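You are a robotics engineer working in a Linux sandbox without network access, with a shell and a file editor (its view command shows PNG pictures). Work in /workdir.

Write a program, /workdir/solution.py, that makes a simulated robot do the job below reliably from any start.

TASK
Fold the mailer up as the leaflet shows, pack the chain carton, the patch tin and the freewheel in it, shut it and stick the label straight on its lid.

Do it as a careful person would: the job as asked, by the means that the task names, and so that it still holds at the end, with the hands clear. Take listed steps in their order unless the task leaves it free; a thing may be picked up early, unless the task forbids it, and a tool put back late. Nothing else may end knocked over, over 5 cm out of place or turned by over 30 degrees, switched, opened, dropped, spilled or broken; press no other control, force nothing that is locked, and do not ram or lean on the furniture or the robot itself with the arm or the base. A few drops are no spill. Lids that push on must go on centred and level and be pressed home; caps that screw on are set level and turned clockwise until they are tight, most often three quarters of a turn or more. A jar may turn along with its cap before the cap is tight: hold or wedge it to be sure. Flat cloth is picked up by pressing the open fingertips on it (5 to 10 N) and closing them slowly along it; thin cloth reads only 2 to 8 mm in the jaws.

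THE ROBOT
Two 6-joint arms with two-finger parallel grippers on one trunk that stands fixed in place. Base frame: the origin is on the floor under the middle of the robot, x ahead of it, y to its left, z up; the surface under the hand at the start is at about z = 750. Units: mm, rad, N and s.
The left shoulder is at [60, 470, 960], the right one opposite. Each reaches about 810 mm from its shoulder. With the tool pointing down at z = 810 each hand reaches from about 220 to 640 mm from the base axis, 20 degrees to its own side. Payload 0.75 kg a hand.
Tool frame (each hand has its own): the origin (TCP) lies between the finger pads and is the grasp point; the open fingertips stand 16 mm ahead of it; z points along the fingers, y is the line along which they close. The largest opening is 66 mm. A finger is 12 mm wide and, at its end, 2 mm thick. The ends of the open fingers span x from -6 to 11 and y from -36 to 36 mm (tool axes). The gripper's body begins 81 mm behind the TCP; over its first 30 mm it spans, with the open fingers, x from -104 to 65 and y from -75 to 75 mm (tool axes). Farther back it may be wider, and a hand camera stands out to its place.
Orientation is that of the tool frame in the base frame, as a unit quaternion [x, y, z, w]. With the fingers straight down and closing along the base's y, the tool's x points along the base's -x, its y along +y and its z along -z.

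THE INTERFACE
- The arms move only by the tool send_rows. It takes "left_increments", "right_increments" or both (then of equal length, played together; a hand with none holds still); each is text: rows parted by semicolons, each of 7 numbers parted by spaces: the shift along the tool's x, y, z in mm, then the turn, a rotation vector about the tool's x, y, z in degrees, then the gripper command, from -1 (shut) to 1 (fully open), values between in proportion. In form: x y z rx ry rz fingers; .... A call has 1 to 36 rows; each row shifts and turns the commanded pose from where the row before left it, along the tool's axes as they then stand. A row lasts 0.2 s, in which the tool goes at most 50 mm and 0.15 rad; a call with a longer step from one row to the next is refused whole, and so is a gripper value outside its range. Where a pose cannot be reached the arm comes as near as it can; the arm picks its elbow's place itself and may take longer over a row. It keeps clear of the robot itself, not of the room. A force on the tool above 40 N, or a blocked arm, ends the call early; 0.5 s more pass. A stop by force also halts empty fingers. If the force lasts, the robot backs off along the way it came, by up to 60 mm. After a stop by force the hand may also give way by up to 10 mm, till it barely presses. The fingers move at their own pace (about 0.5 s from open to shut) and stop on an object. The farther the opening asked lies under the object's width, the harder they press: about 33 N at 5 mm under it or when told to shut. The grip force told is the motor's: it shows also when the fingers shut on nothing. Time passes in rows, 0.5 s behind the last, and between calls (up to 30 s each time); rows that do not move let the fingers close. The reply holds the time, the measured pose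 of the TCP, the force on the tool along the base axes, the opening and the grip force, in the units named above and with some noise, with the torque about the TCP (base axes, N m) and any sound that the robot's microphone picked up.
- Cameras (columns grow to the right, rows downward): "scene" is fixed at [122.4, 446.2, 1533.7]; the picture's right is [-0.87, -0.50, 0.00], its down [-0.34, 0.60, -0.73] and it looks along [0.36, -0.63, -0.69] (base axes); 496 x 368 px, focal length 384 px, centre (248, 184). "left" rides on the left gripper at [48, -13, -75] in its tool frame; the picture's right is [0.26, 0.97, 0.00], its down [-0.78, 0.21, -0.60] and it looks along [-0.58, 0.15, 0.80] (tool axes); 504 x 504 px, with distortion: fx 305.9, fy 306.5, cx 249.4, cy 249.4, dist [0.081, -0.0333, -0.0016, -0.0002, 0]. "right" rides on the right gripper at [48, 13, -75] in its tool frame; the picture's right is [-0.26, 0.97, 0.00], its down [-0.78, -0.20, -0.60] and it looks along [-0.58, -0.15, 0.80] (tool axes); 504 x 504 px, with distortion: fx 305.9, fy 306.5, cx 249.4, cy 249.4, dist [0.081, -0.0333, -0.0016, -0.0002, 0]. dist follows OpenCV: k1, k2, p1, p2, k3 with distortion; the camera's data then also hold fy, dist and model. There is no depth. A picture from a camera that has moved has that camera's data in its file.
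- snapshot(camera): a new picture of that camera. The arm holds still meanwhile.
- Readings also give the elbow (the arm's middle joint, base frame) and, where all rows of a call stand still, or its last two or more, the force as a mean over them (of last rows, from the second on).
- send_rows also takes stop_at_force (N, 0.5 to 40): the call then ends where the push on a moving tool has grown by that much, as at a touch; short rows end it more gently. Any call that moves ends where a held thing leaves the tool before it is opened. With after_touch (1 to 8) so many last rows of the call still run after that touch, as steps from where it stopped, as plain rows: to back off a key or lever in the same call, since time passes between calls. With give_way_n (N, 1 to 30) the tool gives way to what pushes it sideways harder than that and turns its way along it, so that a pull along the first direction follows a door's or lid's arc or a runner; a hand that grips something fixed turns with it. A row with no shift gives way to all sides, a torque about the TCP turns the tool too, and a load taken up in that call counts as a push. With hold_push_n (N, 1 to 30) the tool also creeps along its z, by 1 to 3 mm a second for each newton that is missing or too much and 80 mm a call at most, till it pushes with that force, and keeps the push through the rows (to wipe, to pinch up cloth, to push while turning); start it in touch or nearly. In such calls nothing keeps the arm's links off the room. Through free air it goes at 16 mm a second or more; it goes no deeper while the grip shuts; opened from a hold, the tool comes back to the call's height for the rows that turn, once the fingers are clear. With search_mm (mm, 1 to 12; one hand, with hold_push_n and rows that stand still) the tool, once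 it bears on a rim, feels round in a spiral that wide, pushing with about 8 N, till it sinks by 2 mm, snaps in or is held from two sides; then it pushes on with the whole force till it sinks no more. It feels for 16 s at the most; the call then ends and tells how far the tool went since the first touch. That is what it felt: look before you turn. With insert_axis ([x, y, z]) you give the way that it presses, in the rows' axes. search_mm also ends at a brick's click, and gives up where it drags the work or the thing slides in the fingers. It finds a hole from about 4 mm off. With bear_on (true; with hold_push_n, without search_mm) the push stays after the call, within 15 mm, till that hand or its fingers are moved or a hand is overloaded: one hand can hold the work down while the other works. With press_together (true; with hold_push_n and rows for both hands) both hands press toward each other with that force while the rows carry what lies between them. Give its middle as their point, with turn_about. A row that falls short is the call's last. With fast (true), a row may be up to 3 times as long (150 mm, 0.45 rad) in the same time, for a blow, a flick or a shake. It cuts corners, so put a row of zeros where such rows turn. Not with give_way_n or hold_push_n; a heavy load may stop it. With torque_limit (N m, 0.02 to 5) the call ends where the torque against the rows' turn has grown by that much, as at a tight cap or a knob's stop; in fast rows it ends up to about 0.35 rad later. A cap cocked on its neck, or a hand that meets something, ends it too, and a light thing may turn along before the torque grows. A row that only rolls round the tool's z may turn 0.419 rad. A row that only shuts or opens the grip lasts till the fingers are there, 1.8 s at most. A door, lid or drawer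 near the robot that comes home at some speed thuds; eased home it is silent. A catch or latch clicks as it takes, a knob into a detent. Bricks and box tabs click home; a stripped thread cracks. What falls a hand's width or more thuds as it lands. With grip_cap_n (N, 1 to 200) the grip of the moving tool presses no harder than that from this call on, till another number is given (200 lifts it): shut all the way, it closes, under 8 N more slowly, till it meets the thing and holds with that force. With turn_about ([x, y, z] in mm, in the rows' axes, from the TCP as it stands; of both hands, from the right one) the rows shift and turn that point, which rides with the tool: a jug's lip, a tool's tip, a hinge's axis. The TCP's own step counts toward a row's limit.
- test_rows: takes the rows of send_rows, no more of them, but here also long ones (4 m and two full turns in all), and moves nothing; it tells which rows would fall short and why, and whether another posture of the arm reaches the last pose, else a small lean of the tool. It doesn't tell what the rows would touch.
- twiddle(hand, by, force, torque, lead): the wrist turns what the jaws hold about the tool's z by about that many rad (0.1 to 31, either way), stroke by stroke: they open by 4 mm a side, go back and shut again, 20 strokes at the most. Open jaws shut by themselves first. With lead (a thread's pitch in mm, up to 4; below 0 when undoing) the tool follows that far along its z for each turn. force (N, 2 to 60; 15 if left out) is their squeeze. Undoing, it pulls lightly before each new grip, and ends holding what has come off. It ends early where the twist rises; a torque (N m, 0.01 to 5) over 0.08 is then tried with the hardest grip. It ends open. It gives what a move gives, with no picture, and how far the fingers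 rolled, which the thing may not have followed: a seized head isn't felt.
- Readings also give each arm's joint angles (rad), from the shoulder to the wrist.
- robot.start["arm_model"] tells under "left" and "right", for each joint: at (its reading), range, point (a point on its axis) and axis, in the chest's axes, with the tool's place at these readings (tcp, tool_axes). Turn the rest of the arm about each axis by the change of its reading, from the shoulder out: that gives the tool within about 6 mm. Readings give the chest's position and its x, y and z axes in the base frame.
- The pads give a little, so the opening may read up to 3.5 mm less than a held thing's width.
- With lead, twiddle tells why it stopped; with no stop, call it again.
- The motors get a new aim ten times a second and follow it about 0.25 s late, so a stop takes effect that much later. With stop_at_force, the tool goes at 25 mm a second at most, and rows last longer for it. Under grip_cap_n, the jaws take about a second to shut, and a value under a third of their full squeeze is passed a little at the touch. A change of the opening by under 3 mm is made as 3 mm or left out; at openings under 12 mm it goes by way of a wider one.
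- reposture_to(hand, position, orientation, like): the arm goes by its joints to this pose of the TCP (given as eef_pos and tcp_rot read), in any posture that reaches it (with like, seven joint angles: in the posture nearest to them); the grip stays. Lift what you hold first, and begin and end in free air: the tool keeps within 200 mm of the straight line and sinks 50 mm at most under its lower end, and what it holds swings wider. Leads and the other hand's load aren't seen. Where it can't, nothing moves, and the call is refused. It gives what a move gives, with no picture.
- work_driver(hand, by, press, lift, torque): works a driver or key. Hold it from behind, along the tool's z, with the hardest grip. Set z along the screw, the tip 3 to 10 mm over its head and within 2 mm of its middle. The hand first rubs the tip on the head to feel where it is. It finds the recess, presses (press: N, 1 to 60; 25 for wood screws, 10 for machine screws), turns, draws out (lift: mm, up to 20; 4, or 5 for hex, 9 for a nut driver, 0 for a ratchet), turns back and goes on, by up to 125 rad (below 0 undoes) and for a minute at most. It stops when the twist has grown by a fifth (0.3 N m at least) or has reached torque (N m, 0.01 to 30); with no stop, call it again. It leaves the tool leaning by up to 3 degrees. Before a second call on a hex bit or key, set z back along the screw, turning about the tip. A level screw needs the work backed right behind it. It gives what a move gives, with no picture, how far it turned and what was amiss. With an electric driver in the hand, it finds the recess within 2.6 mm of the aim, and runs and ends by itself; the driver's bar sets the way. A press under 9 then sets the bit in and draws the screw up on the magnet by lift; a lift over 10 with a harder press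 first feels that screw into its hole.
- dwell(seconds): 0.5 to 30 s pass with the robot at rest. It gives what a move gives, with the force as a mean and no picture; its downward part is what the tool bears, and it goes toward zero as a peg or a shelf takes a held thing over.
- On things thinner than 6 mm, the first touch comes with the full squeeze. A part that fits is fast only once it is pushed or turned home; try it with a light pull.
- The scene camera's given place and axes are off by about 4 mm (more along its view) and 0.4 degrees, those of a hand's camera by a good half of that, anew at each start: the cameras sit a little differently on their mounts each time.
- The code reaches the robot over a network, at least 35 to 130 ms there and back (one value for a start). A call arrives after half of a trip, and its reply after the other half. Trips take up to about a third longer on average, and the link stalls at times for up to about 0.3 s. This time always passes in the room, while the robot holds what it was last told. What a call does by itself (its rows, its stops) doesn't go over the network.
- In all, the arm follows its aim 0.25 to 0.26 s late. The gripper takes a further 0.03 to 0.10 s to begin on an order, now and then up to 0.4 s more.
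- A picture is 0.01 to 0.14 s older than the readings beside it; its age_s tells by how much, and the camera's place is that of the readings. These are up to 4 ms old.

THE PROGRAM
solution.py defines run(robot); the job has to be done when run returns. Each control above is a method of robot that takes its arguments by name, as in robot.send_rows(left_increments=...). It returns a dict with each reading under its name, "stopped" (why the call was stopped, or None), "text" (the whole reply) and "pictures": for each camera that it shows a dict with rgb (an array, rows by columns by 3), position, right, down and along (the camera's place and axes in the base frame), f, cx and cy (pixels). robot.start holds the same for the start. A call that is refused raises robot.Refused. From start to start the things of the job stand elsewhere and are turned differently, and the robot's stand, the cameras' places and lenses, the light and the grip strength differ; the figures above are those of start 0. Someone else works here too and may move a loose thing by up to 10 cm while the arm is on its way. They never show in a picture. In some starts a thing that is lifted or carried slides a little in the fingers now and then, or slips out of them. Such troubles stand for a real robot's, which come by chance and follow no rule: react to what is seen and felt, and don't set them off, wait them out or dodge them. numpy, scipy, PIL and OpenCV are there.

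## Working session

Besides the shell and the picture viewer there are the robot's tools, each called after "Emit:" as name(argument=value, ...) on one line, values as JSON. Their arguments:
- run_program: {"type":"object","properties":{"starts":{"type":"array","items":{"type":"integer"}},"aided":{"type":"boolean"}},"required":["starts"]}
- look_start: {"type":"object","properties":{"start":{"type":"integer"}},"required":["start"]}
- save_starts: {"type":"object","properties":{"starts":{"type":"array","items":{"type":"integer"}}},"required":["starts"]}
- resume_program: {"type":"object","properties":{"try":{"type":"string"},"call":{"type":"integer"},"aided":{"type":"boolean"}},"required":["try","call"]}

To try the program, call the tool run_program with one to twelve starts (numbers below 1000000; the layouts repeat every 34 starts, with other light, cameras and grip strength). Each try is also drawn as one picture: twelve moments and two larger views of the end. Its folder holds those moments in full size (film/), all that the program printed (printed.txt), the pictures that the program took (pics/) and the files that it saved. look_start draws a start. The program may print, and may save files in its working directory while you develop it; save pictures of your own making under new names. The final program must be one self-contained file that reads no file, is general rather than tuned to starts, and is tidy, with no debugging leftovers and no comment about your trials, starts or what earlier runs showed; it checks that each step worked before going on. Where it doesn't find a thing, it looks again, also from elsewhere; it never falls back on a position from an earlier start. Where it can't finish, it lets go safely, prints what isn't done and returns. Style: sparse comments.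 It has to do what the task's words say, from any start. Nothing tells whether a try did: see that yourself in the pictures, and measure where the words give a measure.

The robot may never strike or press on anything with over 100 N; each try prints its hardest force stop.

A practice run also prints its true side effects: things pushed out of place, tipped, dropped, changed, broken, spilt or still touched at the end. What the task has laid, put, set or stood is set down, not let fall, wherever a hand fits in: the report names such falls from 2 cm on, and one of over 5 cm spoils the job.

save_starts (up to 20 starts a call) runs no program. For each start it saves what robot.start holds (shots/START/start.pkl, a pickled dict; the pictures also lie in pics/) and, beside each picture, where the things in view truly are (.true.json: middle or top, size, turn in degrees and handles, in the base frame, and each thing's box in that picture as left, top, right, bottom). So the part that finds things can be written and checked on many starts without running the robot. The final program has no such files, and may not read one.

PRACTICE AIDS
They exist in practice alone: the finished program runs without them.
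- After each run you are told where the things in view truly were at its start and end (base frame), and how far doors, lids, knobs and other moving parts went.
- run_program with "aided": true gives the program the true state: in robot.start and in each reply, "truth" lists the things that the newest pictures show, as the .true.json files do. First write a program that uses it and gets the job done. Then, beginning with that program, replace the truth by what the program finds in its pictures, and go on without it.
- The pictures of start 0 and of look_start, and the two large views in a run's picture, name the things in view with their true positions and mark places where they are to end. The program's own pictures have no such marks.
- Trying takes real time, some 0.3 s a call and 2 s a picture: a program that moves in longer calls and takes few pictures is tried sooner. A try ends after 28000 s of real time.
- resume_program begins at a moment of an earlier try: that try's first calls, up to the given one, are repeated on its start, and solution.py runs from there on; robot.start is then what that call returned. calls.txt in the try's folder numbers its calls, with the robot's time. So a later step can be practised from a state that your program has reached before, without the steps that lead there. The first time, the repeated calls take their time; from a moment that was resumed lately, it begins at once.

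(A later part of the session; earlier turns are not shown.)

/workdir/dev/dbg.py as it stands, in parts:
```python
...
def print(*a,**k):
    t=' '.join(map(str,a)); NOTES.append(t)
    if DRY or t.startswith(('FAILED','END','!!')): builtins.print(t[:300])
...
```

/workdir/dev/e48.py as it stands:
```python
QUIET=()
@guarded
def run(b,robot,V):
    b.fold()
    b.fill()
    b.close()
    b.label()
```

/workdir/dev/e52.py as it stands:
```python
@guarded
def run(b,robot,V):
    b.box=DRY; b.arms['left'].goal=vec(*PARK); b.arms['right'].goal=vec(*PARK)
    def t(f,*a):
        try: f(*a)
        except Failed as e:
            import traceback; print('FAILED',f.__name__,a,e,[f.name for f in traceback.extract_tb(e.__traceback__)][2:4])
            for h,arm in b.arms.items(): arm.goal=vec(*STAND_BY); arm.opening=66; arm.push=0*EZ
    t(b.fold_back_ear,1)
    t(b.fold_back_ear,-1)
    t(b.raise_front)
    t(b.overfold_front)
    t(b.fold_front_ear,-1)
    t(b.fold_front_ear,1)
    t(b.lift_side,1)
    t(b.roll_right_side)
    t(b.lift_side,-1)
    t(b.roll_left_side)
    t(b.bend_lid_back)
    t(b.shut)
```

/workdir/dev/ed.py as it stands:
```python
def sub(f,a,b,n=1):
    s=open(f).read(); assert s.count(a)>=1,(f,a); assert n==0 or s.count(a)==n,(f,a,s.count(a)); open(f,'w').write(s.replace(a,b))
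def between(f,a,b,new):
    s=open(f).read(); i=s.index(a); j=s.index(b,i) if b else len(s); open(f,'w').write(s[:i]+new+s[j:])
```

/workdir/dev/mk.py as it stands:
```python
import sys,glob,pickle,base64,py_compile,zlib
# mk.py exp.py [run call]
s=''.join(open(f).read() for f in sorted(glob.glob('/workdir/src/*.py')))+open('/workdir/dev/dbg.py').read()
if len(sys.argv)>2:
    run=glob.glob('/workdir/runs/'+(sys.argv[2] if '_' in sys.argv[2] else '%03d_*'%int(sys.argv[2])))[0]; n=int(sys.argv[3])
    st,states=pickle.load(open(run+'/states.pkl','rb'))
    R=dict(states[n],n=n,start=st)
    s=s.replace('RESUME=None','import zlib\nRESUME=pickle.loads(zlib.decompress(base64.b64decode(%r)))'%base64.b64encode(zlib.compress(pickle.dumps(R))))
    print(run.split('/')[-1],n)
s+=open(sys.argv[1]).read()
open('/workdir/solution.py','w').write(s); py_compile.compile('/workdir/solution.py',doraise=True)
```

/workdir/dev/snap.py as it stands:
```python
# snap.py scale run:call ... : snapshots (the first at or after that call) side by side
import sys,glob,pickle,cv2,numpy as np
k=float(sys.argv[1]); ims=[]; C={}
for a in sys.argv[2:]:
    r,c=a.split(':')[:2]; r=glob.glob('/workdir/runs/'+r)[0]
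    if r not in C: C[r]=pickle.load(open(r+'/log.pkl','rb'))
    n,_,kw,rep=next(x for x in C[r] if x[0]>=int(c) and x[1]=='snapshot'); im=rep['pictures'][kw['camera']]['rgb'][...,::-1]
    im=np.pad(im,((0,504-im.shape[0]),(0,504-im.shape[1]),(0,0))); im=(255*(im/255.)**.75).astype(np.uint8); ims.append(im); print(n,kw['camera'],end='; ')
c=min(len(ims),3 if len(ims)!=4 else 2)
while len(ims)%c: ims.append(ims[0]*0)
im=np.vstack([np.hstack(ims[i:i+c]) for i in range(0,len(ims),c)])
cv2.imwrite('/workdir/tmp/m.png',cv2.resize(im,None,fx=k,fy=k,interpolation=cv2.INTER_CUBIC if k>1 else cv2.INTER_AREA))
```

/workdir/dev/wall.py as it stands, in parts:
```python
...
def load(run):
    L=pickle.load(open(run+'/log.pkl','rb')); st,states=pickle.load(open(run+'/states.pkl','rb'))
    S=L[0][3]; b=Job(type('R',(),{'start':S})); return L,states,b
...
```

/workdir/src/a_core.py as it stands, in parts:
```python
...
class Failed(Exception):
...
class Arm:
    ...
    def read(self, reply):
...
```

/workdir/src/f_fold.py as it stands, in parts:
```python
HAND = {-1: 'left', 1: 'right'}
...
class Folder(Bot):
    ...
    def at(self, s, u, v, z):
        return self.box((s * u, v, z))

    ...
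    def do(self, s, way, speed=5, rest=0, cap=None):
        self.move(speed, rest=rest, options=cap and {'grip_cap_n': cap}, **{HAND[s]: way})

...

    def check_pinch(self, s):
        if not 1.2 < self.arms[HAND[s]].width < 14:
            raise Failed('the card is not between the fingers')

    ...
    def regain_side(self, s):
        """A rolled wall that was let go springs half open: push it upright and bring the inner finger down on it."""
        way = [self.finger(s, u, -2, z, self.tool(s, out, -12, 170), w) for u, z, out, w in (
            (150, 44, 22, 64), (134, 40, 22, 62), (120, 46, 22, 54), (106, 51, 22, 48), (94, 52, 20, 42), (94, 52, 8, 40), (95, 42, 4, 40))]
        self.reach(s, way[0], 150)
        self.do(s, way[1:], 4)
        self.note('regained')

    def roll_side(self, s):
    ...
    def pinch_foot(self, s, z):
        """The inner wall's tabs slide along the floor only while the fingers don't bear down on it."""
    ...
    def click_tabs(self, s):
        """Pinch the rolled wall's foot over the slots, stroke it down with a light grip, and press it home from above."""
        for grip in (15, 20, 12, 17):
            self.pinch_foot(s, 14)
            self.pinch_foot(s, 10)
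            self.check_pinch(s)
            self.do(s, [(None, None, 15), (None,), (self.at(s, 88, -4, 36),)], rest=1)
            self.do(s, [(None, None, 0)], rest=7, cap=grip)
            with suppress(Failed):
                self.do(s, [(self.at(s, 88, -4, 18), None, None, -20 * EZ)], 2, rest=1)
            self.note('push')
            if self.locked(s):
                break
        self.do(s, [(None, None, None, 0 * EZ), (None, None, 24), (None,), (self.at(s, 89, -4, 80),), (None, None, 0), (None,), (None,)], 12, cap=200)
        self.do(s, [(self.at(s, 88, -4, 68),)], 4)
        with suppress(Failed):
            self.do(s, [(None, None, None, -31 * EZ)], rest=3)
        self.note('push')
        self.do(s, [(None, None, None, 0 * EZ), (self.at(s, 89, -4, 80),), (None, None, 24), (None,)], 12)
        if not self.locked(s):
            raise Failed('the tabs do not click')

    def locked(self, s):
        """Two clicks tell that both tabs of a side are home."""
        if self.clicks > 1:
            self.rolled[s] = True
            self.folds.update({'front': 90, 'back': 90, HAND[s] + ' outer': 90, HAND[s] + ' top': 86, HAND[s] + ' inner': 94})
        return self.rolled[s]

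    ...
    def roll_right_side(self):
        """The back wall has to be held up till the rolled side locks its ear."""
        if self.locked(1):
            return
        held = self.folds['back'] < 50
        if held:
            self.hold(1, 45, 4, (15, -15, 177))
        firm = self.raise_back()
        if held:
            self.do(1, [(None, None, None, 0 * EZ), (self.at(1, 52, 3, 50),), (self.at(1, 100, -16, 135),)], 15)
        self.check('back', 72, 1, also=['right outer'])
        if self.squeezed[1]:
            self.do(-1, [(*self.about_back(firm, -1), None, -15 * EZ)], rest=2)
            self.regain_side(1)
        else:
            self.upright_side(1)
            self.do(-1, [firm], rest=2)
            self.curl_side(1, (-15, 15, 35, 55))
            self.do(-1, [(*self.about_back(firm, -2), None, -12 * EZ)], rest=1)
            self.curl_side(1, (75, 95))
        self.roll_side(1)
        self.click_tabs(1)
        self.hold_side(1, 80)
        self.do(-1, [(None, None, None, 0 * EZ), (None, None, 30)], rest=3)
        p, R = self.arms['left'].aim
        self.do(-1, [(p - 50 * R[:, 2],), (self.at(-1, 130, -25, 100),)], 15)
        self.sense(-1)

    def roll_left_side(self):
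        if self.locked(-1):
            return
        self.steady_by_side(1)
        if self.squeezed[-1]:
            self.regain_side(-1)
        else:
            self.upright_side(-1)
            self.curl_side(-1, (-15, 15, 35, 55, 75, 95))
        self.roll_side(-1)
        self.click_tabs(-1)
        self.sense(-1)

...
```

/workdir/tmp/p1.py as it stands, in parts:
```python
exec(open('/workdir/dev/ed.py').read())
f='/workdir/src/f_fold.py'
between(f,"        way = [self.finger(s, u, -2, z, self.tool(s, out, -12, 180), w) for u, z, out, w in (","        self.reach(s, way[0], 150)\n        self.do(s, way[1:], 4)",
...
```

```bash
cd /workdir; cat > /tmp/p.py <<'EOF'
exec(open('dev/ed.py').read())
f='src/f_fold.py'
sub(f,"""            self.pinch_foot(s, 10)
            self.check_pinch(s)
""","""            self.pinch_foot(s, 10)
            if self.locked(s) or not self.pinches(s):
                break
""")
sub(f,"""    def check_pinch(self, s):
        if not 1.2 < self.arms[HAND[s]].width < 14:
""","""    def pinches(self, s):
        return 1.2 < self.arms[HAND[s]].width < 14

    def check_pinch(self, s):
        if not self.pinches(s):
""")
sub(f,"""        if not self.locked(s):
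            raise Failed('the tabs do not click')

""","""
    def lock_side(self, s):
        for attempt in range(3):
            if self.squeezed[s]:
                self.regain_side(s)
            self.roll_side(s)
            self.click_tabs(s)
            if self.locked(s):
                return
        raise Failed('the tabs do not click')

""")
sub(f,"""            self.regain_side(1)
        else:""","""        else:""")
sub(f,"""        self.roll_side(1)
        self.click_tabs(1)
""","""        self.lock_side(1)
""")
sub(f,"""        if self.squeezed[-1]:
            self.regain_side(-1)
        else:
""","""        if not self.squeezed[-1]:
""")
sub(f,"""        self.roll_side(-1)
        self.click_tabs(-1)
""","""        self.lock_side(-1)
""")
EOF
python /tmp/p.py; sed -n '/def click_tabs/,/def wait/p' src/f_fold.py; for r in runs/10[57]_*; do grep -E "^[0-9]+ (label|held|close .* r )" $r/notes.txt | sed -E 's/ +/ /g' | cut -c1-50 | tr '\n' '|'; echo " $r"; done
```

```text
    def click_tabs(self, s):
        """Pinch the rolled wall's foot over the slots, stroke it down with a light grip, and press it home from above."""
        for grip in (15, 20, 12, 17):
            self.pinch_foot(s, 14)
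            self.pinch_foot(s, 10)
            if self.locked(s) or not self.pinches(s):
                break
            self.do(s, [(None, None, 15), (None,), (self.at(s, 88, -4, 36),)], rest=1)
            self.do(s, [(None, None, 0)], rest=7, cap=grip)
            with suppress(Failed):
                self.do(s, [(self.at(s, 88, -4, 18), None, None, -20 * EZ)], 2, rest=1)
            self.note('push')
            if self.locked(s):
                break
        self.do(s, [(None, None, None, 0 * EZ), (None, None, 24), (None,), (self.at(s, 89, -4, 80),), (None, None, 0), (None,), (None,)], 12, cap=200)
        self.do(s, [(self.at(s, 88, -4, 68),)], 4)
        with suppress(Failed):
            self.do(s, [(None, None, None, -31 * EZ)], rest=3)
        self.note('push')
        self.do(s, [(None, None, None, 0 * EZ), (self.at(s, 89, -4, 80),), (None, None, 24), (None,)], 12)

    def lock_side(self, s):
        for attempt in range(3):
            if self.squeezed[s]:
                self.regain_side(s)
            self.roll_side(s)
            self.click_tabs(s)
            if self.locked(s):
                return
        raise Failed('the tabs do not click')

    def locked(self, s):
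        """Two clicks tell that both tabs of a side are home."""
        if self.clicks > 1:
            self.rolled[s] = True
            self.folds.update({'front': 90, 'back': 90, HAND[s] + ' outer': 90, HAND[s] + ' top': 86, HAND[s] + ' inner': 94})
        return self.rolled[s]

    def hold_side(self, s, height=150, push=8):
        self.reach(s, (self.at(s, 90, -30, 80), self.tool(s, 0, -15, 180), 30), height)
        self.do(s, [(self.at(s, 90, -20, 38),), (None, None, 0), (None,), (None,), (None,), (None, None, None, -push * EZ)], 12)
        self.check_pinch(s)

    def steady_by_side(self, s):
        if self.arms[HAND[s]].opening:
            self.hold_side(s)
            self.sense(-s)

    def free_side(self, s):
        self.do(s, [(None, None, None, 0 * EZ), (None, None, 30), (None,), (self.at(s, 90, -32, 85),)], 12)

    def roll_right_side(self):
        """The back wall has to be held up till the rolled side locks its ear."""
        if self.locked(1):
            return
        held = self.folds['back'] < 50
        if held:
            self.hold(1, 45, 4, (15, -15, 177))
        firm = self.raise_back()
        if held:
            self.do(1, [(None, None, None, 0 * EZ), (self.at(1, 52, 3, 50),), (self.at(1, 100, -16, 135),)], 15)
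        self.check('back', 72, 1, also=['right outer'])
        if self.squeezed[1]:
            self.do(-1, [(*self.about_back(firm, -1), None, -15 * EZ)], rest=2)
        else:
            self.upright_side(1)
            self.do(-1, [firm], rest=2)
            self.curl_side(1, (-15, 15, 35, 55))
            self.do(-1, [(*self.about_back(firm, -2), None, -12 * EZ)], rest=1)
            self.curl_side(1, (75, 95))
        self.lock_side(1)
        self.hold_side(1, 80)
        self.do(-1, [(None, None, None, 0 * EZ), (None, None, 30)], rest=3)
        p, R = self.arms['left'].aim
        self.do(-1, [(p - 50 * R[:, 2],), (self.at(-1, 130, -25, 100),)], 15)
        self.sense(-1)

    def roll_left_side(self):
        if self.locked(-1):
            return
        self.steady_by_side(1)
        if not self.squeezed[-1]:
            self.upright_side(-1)
            self.curl_side(-1, (-15, 15, 35, 55, 75, 95))
        self.lock_side(-1)
        self.sense(-1)

    def wait(self, seconds):
336 close 1.75 [-0.2 -1.6 0. ] r [218.3 -19.8 151.|338 close 1.58 [-0.2 0. 0. ] r [218.3 -19.9 151.2]|465 close 1.49 [-0.8 -0.6 -1. ] r [452.3 -43.1 96.|475 held 1.81 5 r [ 23.4 -32.8 140.2] e[ 3.4 -0.8 |495 label 1.31 [ 1.6 -2.3 0. ] -2.0 l [-296.5 -19.| runs/105_start100
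302 close 1.64 [1. 0.1 0. ] r [233.8 -8.5 159.3] e|304 close 1.47 [-0.1 -0.2 0. ] r [233.8 -8.5 159.3|432 close 1.59 [-0.7 -1.5 -0. ] r [430.6 116.9 97.|441 held 1.61 4 r [ 21.1 -32.7 143. ] e[ 1.1 -0.7 |461 label 1.11 [ 3.1 -2.4 0. ] -2.0 l [-283.2 -30.| runs/105_start101
331 close 1.71 [ 0.7 -0.7 0. ] r [222.2 -9. 162.9]|333 close 1.66 [-0.2 0. 0. ] r [222.2 -9. 162.9] e| runs/105_start102
315 close 1.70 [0.5 0.7 0. ] r [222.8 -0.7 160.4] |317 close 1.67 [0. 0. 0.] r [222.8 -0.7 160.4] e[0|467 close 1.51 [-1.5 -1. 0. ] r [346.4 101.9 95.1]|477 held 1.60 4 r [ 23.8 -33.4 143.8] e[ 3.8 -1.4 |497 label 1.19 [ 3.6 10.9 0. ] -2.0 l [-298.5 -27.| runs/105_start103
306 close 1.42 [-0.6 0.3 0. ] r [223.5 1.4 167.4] |308 close 1.55 [0. 0. 0.] r [223.6 1.4 167.4] e[-1|451 close 1.58 [-1. -0.4 0. ] r [336.3 93.6 96.8] |460 held 1.51 5 r [ 21.6 -30. 146. ] e[ 1.6 2. -4.|480 label 1.21 [4.6 1.4 0. ] -2.0 l [-295.3 -26.2 | runs/105_start104
356 close 1.71 [0.7 0.7 0. ] r [224.1 15.2 157.8] |358 close 1.56 [-0.2 -0. 0. ] r [224.2 15.2 157.8]|501 close 1.38 [ 0.3 -1.1 0. ] r [363.4 40.5 95. ]|510 held 1.68 5 r [ 25. -34.2 146.9] e[ 5. -2.2 -3|530 label 1.16 [ 4.6 -0.5 0. ] -1.0 l [-297.4 -19.| runs/105_start105
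339 close 1.45 [0.9 1.3 0. ] r [224.8 -17.8 150.8]|341 close 1.09 [-0.5 0.1 -1. ] r [224.8 -17.9 150.|469 close 1.60 [-2.1 1. -0. ] r [380.4 108.8 97.3]|478 held 1.74 4 r [ 22.5 -31.1 144.2] e[ 2.5 0.9 -|498 label 1.38 [ 8.3 -6.7 0. ] -1.0 l [-296.9 -27.| runs/105_start106
333 close 1.75 [0. 0. 0.] r [225.9 -4.2 159.5] e[ |335 close 1.59 [-0.2 0. 0. ] r [226. -4.4 159.4] e|463 close 1.75 [-0.7 0.1 -1. ] r [407.8 -35.6 99.4|472 held 1.73 4 r [ 20.5 -32.2 145.8] e[ 0.5 -0.2 |492 label 1.38 [-0.1 -2.3 0. ] -2.0 l [-287. -27.3| runs/105_start107
 runs/105_start108
343 close 1.73 [ 0.9 0.3 -360. ] r [225.5 0.8 150.|345 close 1.58 [ -0.8 0.4 -360. ] r [225.5 0.8 150|473 close 1.54 [-2.4 0.5 0. ] r [425.5 29.3 99.2] |482 held 1.75 5 r [ 25.1 -31.1 145.4] e[ 5.1 0.9 -|502 label 1.29 [ 3. -1.5 0. ] -2.0 l [-299.4 -16.2| runs/105_start109
 runs/105_start110
331 close 1.61 [ 0.4 -0.6 0. ] r [221.3 -12.6 155.|333 close 1.51 [-0.1 -0.1 0. ] r [221.4 -12.7 155.|476 close 1.58 [-1.3 0.9 1. ] r [343.2 64.2 98.3] |485 held 1.63 5 r [ 24.2 -33.2 143.3] e[ 4.2 -1.2 |505 label 1.32 [ 0.7 -0.7 0. ] -1.0 l [-293.8 -23.| runs/105_start111
 runs/107_start102
 runs/107_start108
322 close 1.68 [0.7 0.2 0. ] r [223.3 -5.3 162.4] |324 close 1.60 [0. 0. 0.] r [223.3 -5.3 162.4] e[-|487 close 1.51 [-0.6 -0.4 -1. ] r [441.8 106.6 108|497 held 1.66 4 r [ 21.6 -31.1 145.7] e[ 1.6 0.9 -|517 label 1.19 [2.3 1.4 0. ] -2.0 l [-297.7 -24.7 | runs/107_start112
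316 close 1.70 [ -1.6 0.2 -360. ] r [228.9 1. 159.|318 close 1.63 [ 0.1 0.7 -360. ] r [228.9 1. 159.2|461 close 1.58 [ 0.4 -0.8 0. ] r [429. -2.4 107.3]|471 held 1.72 5 r [ 21.1 -32.4 146.4] e[ 1.1 -0.4 |491 label 1.32 [1.4 0.7 0. ] -1.0 l [-303.5 -34.1 | runs/107_start113
324 close 1.65 [ 0.5 -0.7 0. ] r [226.2 -11.3 152.|326 close 1.59 [0. 0.7 0. ] r [226.2 -11.3 152.3] |469 close 1.63 [-4.6 -0.2 -1. ] r [ 564.6 -146.8 1|479 held 1.49 6 r [ 22.4 -33.1 140.5] e[ 2.4 -1.1 |499 label 1.13 [0.6 1.4 0. ] 2.0 l [-301.7 -14. 16| runs/107_start114
 runs/107_start115
 runs/107_start116
307 close 1.44 [0. 0. 0.] r [232.3 -11.2 160.8] e[|309 close 1.58 [0. 0. 0.] r [232.3 -11.2 160.8] e[|438 close 1.66 [-2.2 2.2 1. ] r [416.7 129.7 97.8]|447 held 1.67 4 r [ 22.1 -32.6 142.3] e[ 2.1 -0.6 |473 label 1.36 [3.8 1.3 0. ] -2.0 l [-258.9 -43.5 | runs/107_start117
316 close 1.67 [-0.2 0. 0. ] r [231.6 -6.5 155.7] |318 close 1.56 [0. 0. 0.] r [231.6 -6.6 155.7] e[-|446 close 1.63 [-0.7 -1.4 0. ] r [477.7 101.7 102.|456 held 1.68 6 r [ 21.5 -33.4 144.3] e[ 1.5 -1.4 |476 label 1.29 [2.3 1.4 0. ] -1.0 l [-281.9 -19.5 | runs/107_start118
 runs/107_start119
377 close 1.63 [ 0. -1.6 0. ] r [233.5 -21.9 149.1|379 close 1.56 [0. 0. 0.] r [233.6 -22. 149.1] e[ | runs/107_start120
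 runs/107_start121
```

```bash
cd /workdir; cat > /tmp/p.py <<'EOF'
exec(open('dev/ed.py').read())
f='src/f_fold.py'
sub(f,"""            if self.locked(s) or not self.pinches(s):
                break
""","""            if not self.pinches(s):
                return self.do(s, [(None, None, 50), (None,), (self.at(s, 80, -4, 100),)], 12)
""")
EOF
python /tmp/p.py; cat > dev/lab.py <<'EOF'
import sys,glob,pickle,numpy as np
for run in sorted(sum((glob.glob('/workdir/runs/'+a) for a in sys.argv[1:]),[])):
    try: st,S=pickle.load(open(run+'/states.pkl','rb'))
    except Exception: continue
    T=S[max(S)]['T']; m,l=T['mailer'],T['label']
    if l['centre'][2]<820:
        a=np.radians(m['yaw']); d=np.subtract(l['centre'],m['centre'])[:2]@np.array([[np.cos(a),-np.sin(a)],[np.sin(a),np.cos(a)]])
        mem=S[max(S)]['mem']; print(run[-12:],'label at',d.round(1),l['centre'][2],'turn %.1f'%((l['yaw']-m['yaw']+45)%90-45),'tilt',l['tilt'],'box err %.1f'%(np.degrees(mem['box'][1][2])-m['yaw']),m['yaw'],l['yaw'])
EOF
python dev/lab.py '10[57]_*'
```

```text
105_start100 label at [22.  3.] 814.0 turn 0.0 tilt 2 box err 0.4 -90.0 -90.0
105_start101 label at [21.9  4.4] 814.0 turn -1.0 tilt 2 box err -0.6 -91.0 -92.0
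105_start103 label at [11.8  4.6] 814.0 turn -1.0 tilt 2 box err -0.1 -93.0 -94.0
105_start104 label at [17.  5.] 814.0 turn 2.0 tilt 2 box err 0.0 -90.0 -88.0
105_start105 label at [19.2  5.3] 814.0 turn 1.0 tilt 2 box err 0.0 -88.0 -87.0
105_start106 label at [28.  7.] 814.0 turn 1.0 tilt 2 box err 0.3 -90.0 -89.0
105_start107 label at [22.   1.4] 814.0 turn -1.0 tilt 2 box err -0.4 -91.0 -92.0
105_start109 label at [19.  3.] 814.0 turn 1.0 tilt 2 box err 1.0 -90.0 -89.0
105_start111 label at [22.  1.] 814.0 turn 0.0 tilt 2 box err -0.2 -90.0 -90.0
107_start112 label at [23.1  3.6] 814.0 turn -1.0 tilt 2 box err -0.2 -89.0 -90.0
107_start113 label at [21.  3.] 814.0 turn 1.0 tilt 2 box err 1.2 -90.0 -89.0
107_start114 label at [43.4 33.1] 814.0 turn 2.0 tilt 2 box err -0.8 -86.0 -84.0
107_start117 label at [18.9  5.3] 814.0 turn -1.0 tilt 2 box err -1.3 -91.0 -92.0
107_start118 label at [18.9  4.3] 814.0 turn 1.0 tilt 2 box err 0.5 -91.0 -90.0
```

```bash
cd /workdir; tail -12 runs/107_start114/notes.txt | sed -E 's/ +/ /g' | cut -c1-200; ls runs/107_start114; tail -3 runs/107_start114/printed.txt | cut -c1-300
```

```text
464 == t1219 v2 s0.25 err [ 33.2 -18. -1.6] | [344 -24 751 y-86 t0] BW91 FW89 LIW98 LOW90 LWT82 L92 RIW90 RLW89 ROW90 RWT90 TF88 
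464 centred r [215.6 -46.6 160.7] e[ 1.3 -1.6 7.5] F[ 1 -1 -2] w66 [344 -24 751 y-86 t0] BW91 FW89 LIW98 LOW90 LWT82 L92 RIW90 RLW89 ROW90 RWT90 TF88 
467 grip (np.float64(77.98496876885864), Pinch(along=-33, across=0, slant=-20), 60) r [377.1 48.5 316. ] e[-2.4 0.5 -3.4] F[-2 8 2] w66 [344 -24 751 y-86 t0] BW91 FW89 LOW90 LWT82 L92 RIW90 RWT90 
469 close 1.63 [-4.6 -0.2 -1. ] r [ 564.6 -146.8 106.9] e[-5. 1.7 -2.7] F[0 0 4] w30 [344 -24 751 y-86 t0] BW91 FW89 LOW90 LWT82 L92 RIW90 RWT90 
471 pinch r [ 579.2 -123. 80.1] e[1.9 3.6 3.1] F[-6 -7 16] w6 [344 -24 751 y-86 t0] BW91 FW89 LOW90 LWT82 L92 RIW90 RWT90 
475 == t1244 v1 s0.20 err [ 33.2 -18. -1.1] | [344 -24 751 y-86 t0] BW91 FW89 LOW90 LWT82 L92 RIW90 RWT90 
479 held 1.49 6 r [ 22.4 -33.1 140.5] e[ 2.4 -1.1 -9.5] F[ 1 -1 3] w0 [344 -24 751 y-86 t0] BW91 FW89 LIW98 LLW98 LOW90 LWT82 L92 RIW90 RLW89 ROW90 RWT90 TF88 
482 laid r [ 24.7 -26.4 73.4] e[1.7 2.9 4.8] F[-1 2 7] w0 [344 -24 751 y-86 t0] BW91 FW89 LIW98 LLW98 LOW90 LWT82 L92 RIW90 RLW89 ROW90 RWT90 TF88 
485 out r [ 24.9 -67.1 77.8] e[ 1.9 2.1 -2.8] F[-10 5 -6] w12 [344 -24 751 y-86 t0] BW91 FW89 LIW98 LLW98 LOW90 LWT82 L91 RIW90 RLW89 ROW90 RWT90 TF88 
497 == t1329 v2 s0.26 err [ 34.2 -22.5 -1.6] | [344 -24 751 y-86 t0] BW91 FW89 LIW98 LOW90 LWT82 L92 RIW90 RLW89 ROW90 RWT90 TF88 
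499 label 1.13 [0.6 1.4 0. ] 2.0 l [-301.7 -14. 165.8] e[ 0. -1.4 1.2] F[ 3 8 -2] w66 [344 -24 751 y-86 t0] BW91 FW89 LIW98 LOW90 LWT82 L92 RIW90 RLW89 ROW90 RWT90 TF88 
END 499 1331.6 [344 -24 751 y-86 t0] BW91 FW89 LIW98 LOW90 LWT82 L92 RIW90 RLW89 ROW90 RWT90 TF88
calls.txt
film
film.png
log.pkl
notes.txt
pics
printed.txt
solution.py
states.pkl
END 499 1331.6 [344 -24 751 y-86 t0] BW91 FW89 LIW98 LOW90 LWT82 L92 RIW90 RLW89 ROW90 RWT90 TF88
```

View /workdir/runs/107_start114/film.png

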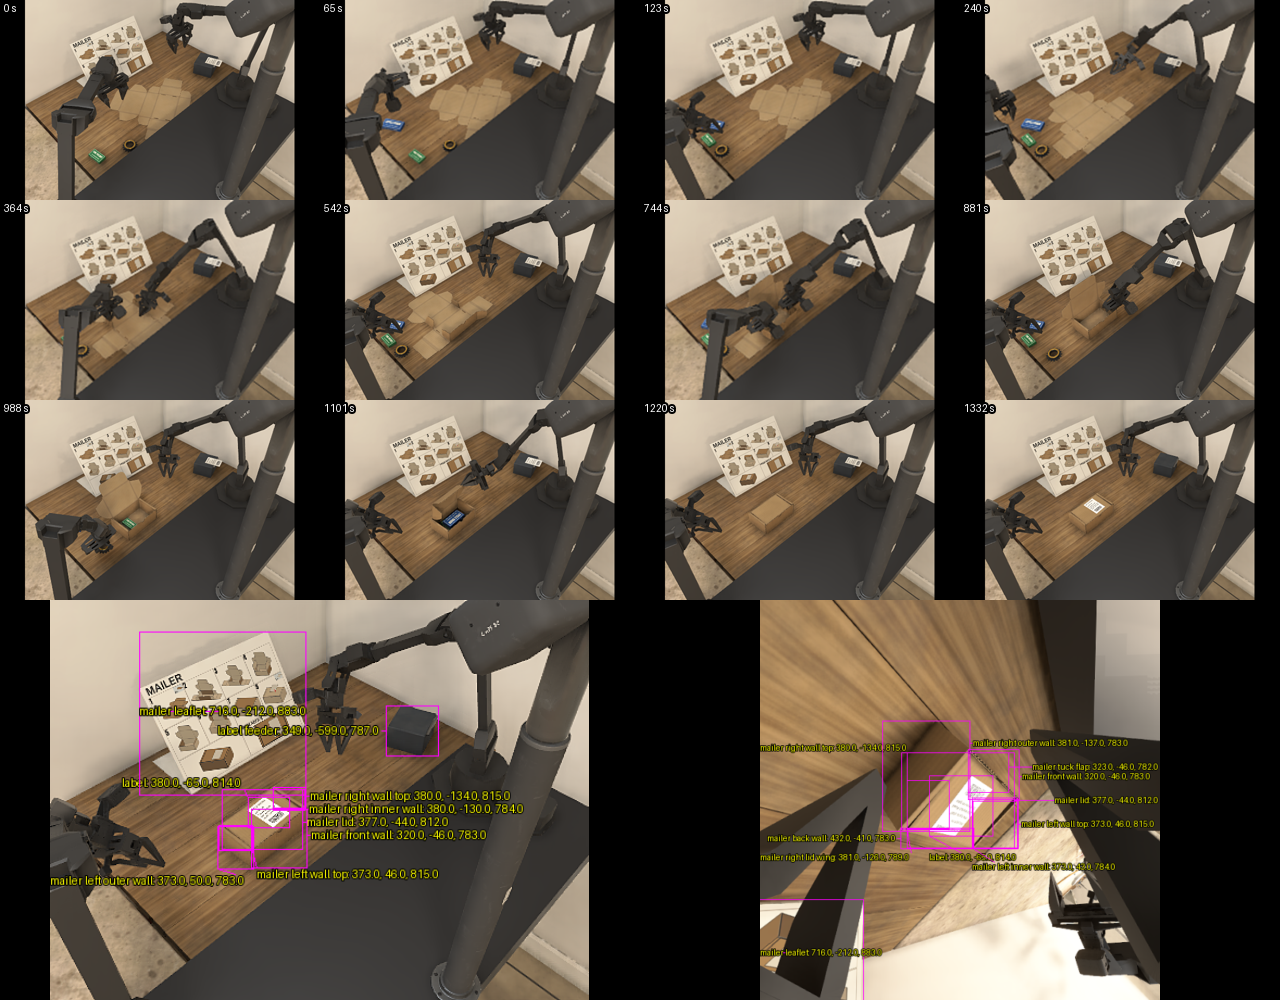

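```bash
cd /workdir; python - <<'EOF'
import cv2,glob
print(sorted(glob.glob('runs/107_start114/film/*'))[-4:])
import os
print([f for f in os.listdir('tmp') if 'leaf' in f])
EOF
python dev/snap.py 1.0 107_start120:3 107_start120:5 107_start120:7 107_start120:9 107_start120:14 107_start120:18
```

```text
['runs/107_start114/film/08_988s.png', 'runs/107_start114/film/09_1101s.png', 'runs/107_start114/film/10_1220s.png', 'runs/107_start114/film/11_1332s.png']
['leaf.png']
3 right; 5 right; 7 right; 9 right; 14 left; 18 left; 
```

View /workdir/tmp/m.png

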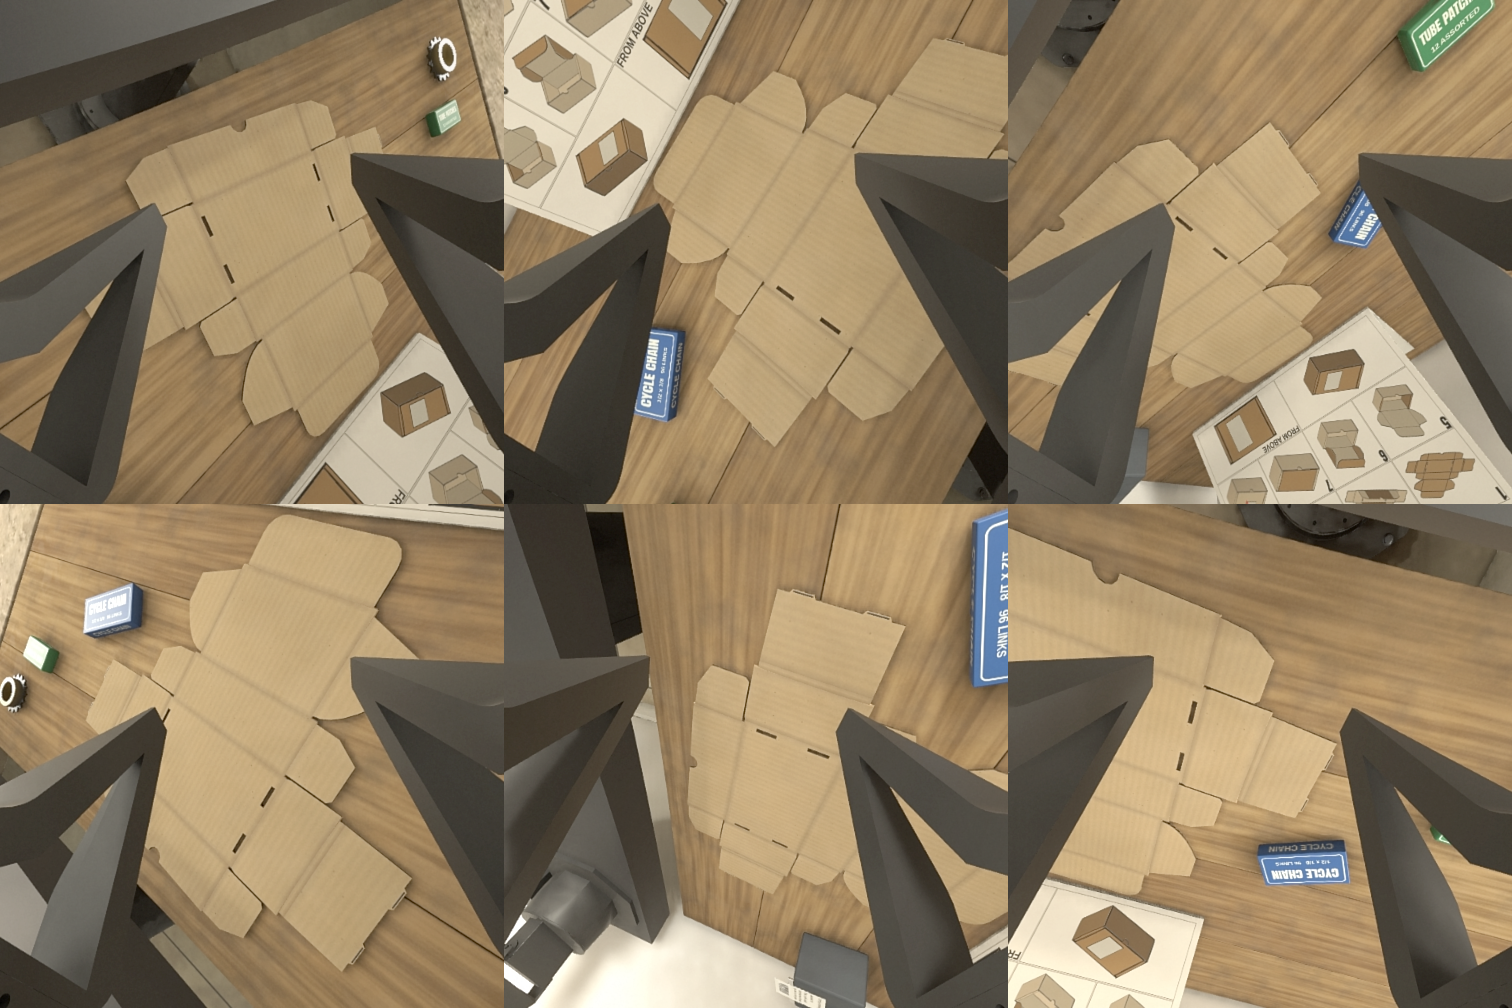

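```bash
cd /workdir; python dev/mk.py dev/e52.py; python dev/dry0.py 19 348 -25 -90 | head; python dev/mk.py dev/e48.py
```

```text
(no output)
```

Emit:
run_program(starts=[122,123,124,125,126,127,128,129,130,131,142,154], aided=true)

```text
start 122: the program ran to its end; ended at 1361 s after 513 calls; force stops 0; side effects: none; picture: runs/110_start122/film.png
truly, at the start (base frame, mm): mailer middle [297.0, -173.0, 751.0], turned -96.0 degrees; chain carton middle [317.0, 125.0, 759.0], turned 59.0 degrees; mailer inside top [300.0, -174.0, 753.0], turned -96.0 degrees; patch tin middle [428.0, 145.0, 758.0], turned 95.0 degrees; freewheel middle [351.0, 249.0, 758.0], turned -139.0 degrees; label middle [453.0, -517.0, 825.0], turned -126.0 degrees; mailer left inner wall middle [318.0, 20.0, 751.0], turned to 0.0 degrees (shut 90.0, open 0.0); mailer left wall top middle [314.0, -15.0, 751.0], turned to 0.0 degrees (shut 90.0, open 0.0); mailer left outer wall middle [310.0, -49.0, 751.0], turned to -0.0 degrees (shut 90.0, open 0.0); mailer left back ear middle [395.0, -69.0, 751.0], turned to 0.0 degrees (shut 90.0, open 0.0); mailer right lid wing middle [459.0, -298.0, 751.0], turned to 0.0 degrees (shut 90.0, open 0.0); mailer left front ear middle [223.0, -49.0, 751.0], turned to -0.0 degrees (shut 90.0, open 0.0); mailer left lid wing middle [482.0, -88.0, 751.0], turned to 0.0 degrees (shut 90.0, open 0.0); mailer lid middle [470.0, -193.0, 751.0], turned to -0.0 degrees (shut 90.0, open 0.0); mailer tuck flap middle [552.0, -202.0, 751.0], turned to -0.0 degrees (shut 90.0, open 0.0); mailer back wall middle [384.0, -183.0, 751.0], turned to -0.0 degrees (shut 90.0, open 0.0)
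truly, at the end (base frame, mm): mailer middle [376.0, -46.0, 751.0], turned -90.0 degrees; label middle [378.0, -65.0, 814.0], turned -89.0 degrees; mailer right wall top middle [376.0, -136.0, 815.0], turned to 85.5 degrees (shut 90.0, open 0.0); mailer right outer wall middle [376.0, -139.0, 783.0], turned to 89.6 degrees (shut 90.0, open 0.0); mailer right lid wing middle [377.0, -128.0, 789.0], turned to 89.0 degrees (shut 90.0, open 0.0); mailer right inner wall middle [376.0, -132.0, 784.0], turned to 93.8 degrees (shut 90.0, open 0.0); mailer left wall top middle [375.0, 45.0, 815.0], turned to 90.3 degrees (shut 90.0, open 0.0); mailer lid middle [376.0, -46.0, 812.0], turned to 91.5 degrees (shut 90.0, open 0.0); mailer left outer wall middle [375.0, 48.0, 783.0], turned to 89.6 degrees (shut 90.0, open 0.0); mailer left inner wall middle [375.0, 41.0, 783.0], turned to 89.0 degrees (shut 90.0, open 0.0); mailer front wall middle [319.0, -46.0, 783.0], turned to 89.4 degrees (shut 90.0, open 0.0); mailer tuck flap middle [322.0, -46.0, 782.0], turned to 88.1 degrees (shut 90.0, open 0.0); mailer left lid wing middle [376.0, 35.0, 789.0], turned to 92.7 degrees (shut 90.0, open 0.0); mailer back wall middle [432.0, -45.0, 783.0], turned to 90.9 degrees (shut 90.0, open 0.0); label feeder middle [487.0, -542.0, 787.0], turned -126.0 degrees; mailer leaflet middle [743.0, -129.0, 883.0], turned -91.0 degrees
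truly, parts that move: mailer left inner wall turns from 90 (shut) to 0 (open) degrees: 0 at the start, 0 to 110.9 on the way, 89 at the end; mailer left wall top turns from 90 (shut) to 0 (open) degrees: 0 at the start, -0.1 to 98.1 on the way, 90.3 at the end; mailer left outer wall turns from 90 (shut) to 0 (open) degrees: -0 at the start, -0 to 90.5 on the way, 89.6 at the end; mailer left back ear turns from 90 (shut) to 0 (open) degrees: 0 at the start, 0 to 172 on the way, 89.5 at the end; mailer right lid wing turns from 90 (shut) to 0 (open) degrees: 0 at the start, 0 to 106.1 on the way, 89 at the end; mailer left front ear turns from 90 (shut) to 0 (open) degrees: -0 at the start, -58.8 to 151.7 on the way, 89.5 at the end; mailer left lid wing turns from 90 (shut) to 0 (open) degrees: 0 at the start, 0 to 161.6 on the way, 92.7 at the end; mailer lid turns from 90 (shut) to 0 (open) degrees: -0 at the start, -30.9 to 91.5 on the way, 91.5 at the end
END 513 1360.6 [358 -36 751 y-93 t0] BW91 FW89 LIW89 LLW93 LOW90 LWT90 L92 RIW94 RLW89 ROW90 RWT86 TF88

start 123: the program ran to its end; ended at 1322 s after 501 calls; force stops 0; side effects: none; picture: runs/110_start123/film.png
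truly, at the start (base frame, mm): mailer middle [295.0, -206.0, 751.0], turned -83.0 degrees; chain carton middle [517.0, 212.0, 759.0], turned 82.0 degrees; mailer inside top [299.0, -206.0, 753.0], turned -83.0 degrees; patch tin middle [420.0, 121.0, 758.0], turned 140.0 degrees; freewheel middle [347.0, 224.0, 758.0], turned -48.0 degrees; label middle [374.0, -526.0, 825.0], turned -119.0 degrees; mailer left inner wall middle [272.0, -14.0, 751.0], turned to 0.0 degrees (shut 90.0, open 0.0); mailer left wall top middle [276.0, -48.0, 751.0], turned to 0.0 degrees (shut 90.0, open 0.0); mailer left back ear middle [367.0, -82.0, 751.0], turned to 0.0 degrees (shut 90.0, open 0.0); mailer left outer wall middle [280.0, -82.0, 751.0], turned to -0.0 degrees (shut 90.0, open 0.0); mailer left lid wing middle [456.0, -81.0, 751.0], turned to 0.0 degrees (shut 90.0, open 0.0); mailer back wall middle [382.0, -196.0, 751.0], turned to -0.0 degrees (shut 90.0, open 0.0); mailer right back ear middle [395.0, -310.0, 751.0], turned to 0.0 degrees (shut 90.0, open 0.0); mailer right outer wall middle [310.0, -330.0, 751.0], turned to -0.0 degrees (shut 90.0, open 0.0); mailer lid middle [468.0, -185.0, 751.0], turned to -0.0 degrees (shut 90.0, open 0.0); mailer right wall top middle [314.0, -365.0, 751.0], turned to 0.0 degrees (shut 90.0, open 0.0)
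truly, at the end (base frame, mm): mailer middle [375.0, -39.0, 751.0], turned -89.0 degrees; label middle [373.0, -58.0, 814.0], turned -88.0 degrees; mailer right wall top middle [377.0, -130.0, 815.0], turned to 83.7 degrees (shut 90.0, open 0.0); mailer right outer wall middle [377.0, -133.0, 783.0], turned to 89.6 degrees (shut 90.0, open 0.0); mailer right lid wing middle [378.0, -122.0, 789.0], turned to 89.0 degrees (shut 90.0, open 0.0); mailer right inner wall middle [377.0, -126.0, 784.0], turned to 95.6 degrees (shut 90.0, open 0.0); mailer left wall top middle [373.0, 51.0, 815.0], turned to 89.4 degrees (shut 90.0, open 0.0); mailer left outer wall middle [373.0, 54.0, 783.0], turned to 89.6 degrees (shut 90.0, open 0.0); mailer lid middle [375.0, -39.0, 812.0], turned to 91.5 degrees (shut 90.0, open 0.0); mailer left inner wall middle [373.0, 47.0, 784.0], turned to 89.9 degrees (shut 90.0, open 0.0); mailer left lid wing middle [374.0, 40.0, 789.0], turned to 95.4 degrees (shut 90.0, open 0.0); mailer front wall middle [318.0, -41.0, 783.0], turned to 89.4 degrees (shut 90.0, open 0.0); mailer tuck flap middle [321.0, -41.0, 782.0], turned to 88.1 degrees (shut 90.0, open 0.0); mailer back wall middle [431.0, -38.0, 783.0], turned to 90.9 degrees (shut 90.0, open 0.0); label feeder middle [411.0, -547.0, 787.0], turned -119.0 degrees; mailer leaflet middle [776.0, -233.0, 883.0], turned -87.0 degrees
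truly, parts that move: mailer left inner wall turns from 90 (shut) to 0 (open) degrees: 0 at the start, -0.1 to 111.5 on the way, 89.9 at the end; mailer left wall top turns from 90 (shut) to 0 (open) degrees: 0 at the start, -0.1 to 89.6 on the way, 89.4 at the end; mailer left back ear turns from 90 (shut) to 0 (open) degrees: 0 at the start, 0 to 172 on the way, 89.5 at the end; mailer left outer wall turns from 90 (shut) to 0 (open) degrees: -0 at the start, -0 to 90.4 on the way, 89.6 at the end; mailer left lid wing turns from 90 (shut) to 0 (open) degrees: 0 at the start, -0.2 to 160.5 on the way, 95.4 at the end; mailer back wall turns from 90 (shut) to 0 (open) degrees: -0 at the start, -0.1 to 91.2 on the way, 90.9 at the end; mailer right back ear turns from 90 (shut) to 0 (open) degrees: 0 at the start, -0.1 to 172 on the way, 89.5 at the end; mailer right outer wall turns from 90 (shut) to 0 (open) degrees: -0 at the start, -0 to 91 on the way, 89.6 at the end
END 501 1322.2 [374 -37 751 y-89 t0] BW91 FW89 LIW90 LLW95 LOW90 LWT89 L92 RIW96 RLW89 ROW90 RWT84 TF88

start 124: the program ran to its end; ended at 1452 s after 550 calls; force stops 0; side effects: none; picture: runs/110_start124/film.png
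truly, at the start (base frame, mm): mailer middle [318.0, -109.0, 751.0], turned -92.0 degrees; chain carton middle [571.0, 212.0, 759.0], turned -81.0 degrees; mailer inside top [322.0, -109.0, 753.0], turned -92.0 degrees; patch tin middle [469.0, 78.0, 758.0], turned 85.0 degrees; freewheel middle [420.0, 176.0, 758.0], turned 64.0 degrees; label middle [428.0, -481.0, 825.0], turned -72.0 degrees; mailer left inner wall middle [324.0, 85.0, 751.0], turned to 0.0 degrees (shut 90.0, open 0.0); mailer left wall top middle [323.0, 50.0, 751.0], turned to 0.0 degrees (shut 90.0, open 0.0); mailer right outer wall middle [314.0, -234.0, 751.0], turned to -0.0 degrees (shut 90.0, open 0.0); mailer right wall top middle [313.0, -269.0, 751.0], turned to 0.0 degrees (shut 90.0, open 0.0); mailer left outer wall middle [322.0, 16.0, 751.0], turned to -0.0 degrees (shut 90.0, open 0.0); mailer left front ear middle [235.0, 8.0, 751.0], turned to -0.0 degrees (shut 90.0, open 0.0); mailer right back ear middle [401.0, -227.0, 751.0], turned to 0.0 degrees (shut 90.0, open 0.0); mailer right inner wall middle [312.0, -303.0, 751.0], turned to 0.0 degrees (shut 90.0, open 0.0); mailer back wall middle [406.0, -112.0, 751.0], turned to -0.0 degrees (shut 90.0, open 0.0); mailer left back ear middle [408.0, 3.0, 751.0], turned to 0.0 degrees (shut 90.0, open 0.0)
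truly, at the end (base frame, mm): mailer middle [370.0, -41.0, 751.0], turned -90.0 degrees; label middle [374.0, -62.0, 814.0], turned -91.0 degrees; mailer right wall top middle [370.0, -131.0, 815.0], turned to 85.7 degrees (shut 90.0, open 0.0); mailer right outer wall middle [370.0, -134.0, 783.0], turned to 89.6 degrees (shut 90.0, open 0.0); mailer right lid wing middle [372.0, -123.0, 789.0], turned to 89.0 degrees (shut 90.0, open 0.0); mailer right inner wall middle [370.0, -127.0, 784.0], turned to 93.7 degrees (shut 90.0, open 0.0); mailer left wall top middle [369.0, 50.0, 815.0], turned to 86.9 degrees (shut 90.0, open 0.0); mailer left outer wall middle [369.0, 53.0, 783.0], turned to 89.6 degrees (shut 90.0, open 0.0); mailer lid middle [370.0, -41.0, 812.0], turned to 91.5 degrees (shut 90.0, open 0.0); mailer left inner wall middle [370.0, 46.0, 784.0], turned to 92.4 degrees (shut 90.0, open 0.0); mailer left lid wing middle [371.0, 39.0, 789.0], turned to 95.5 degrees (shut 90.0, open 0.0); mailer front wall middle [313.0, -41.0, 783.0], turned to 89.4 degrees (shut 90.0, open 0.0); mailer tuck flap middle [316.0, -41.0, 782.0], turned to 88.1 degrees (shut 90.0, open 0.0); mailer back wall middle [426.0, -40.0, 783.0], turned to 90.9 degrees (shut 90.0, open 0.0); label feeder middle [467.0, -468.0, 787.0], turned -72.0 degrees; mailer leaflet middle [762.0, -124.0, 883.0], turned -89.0 degrees
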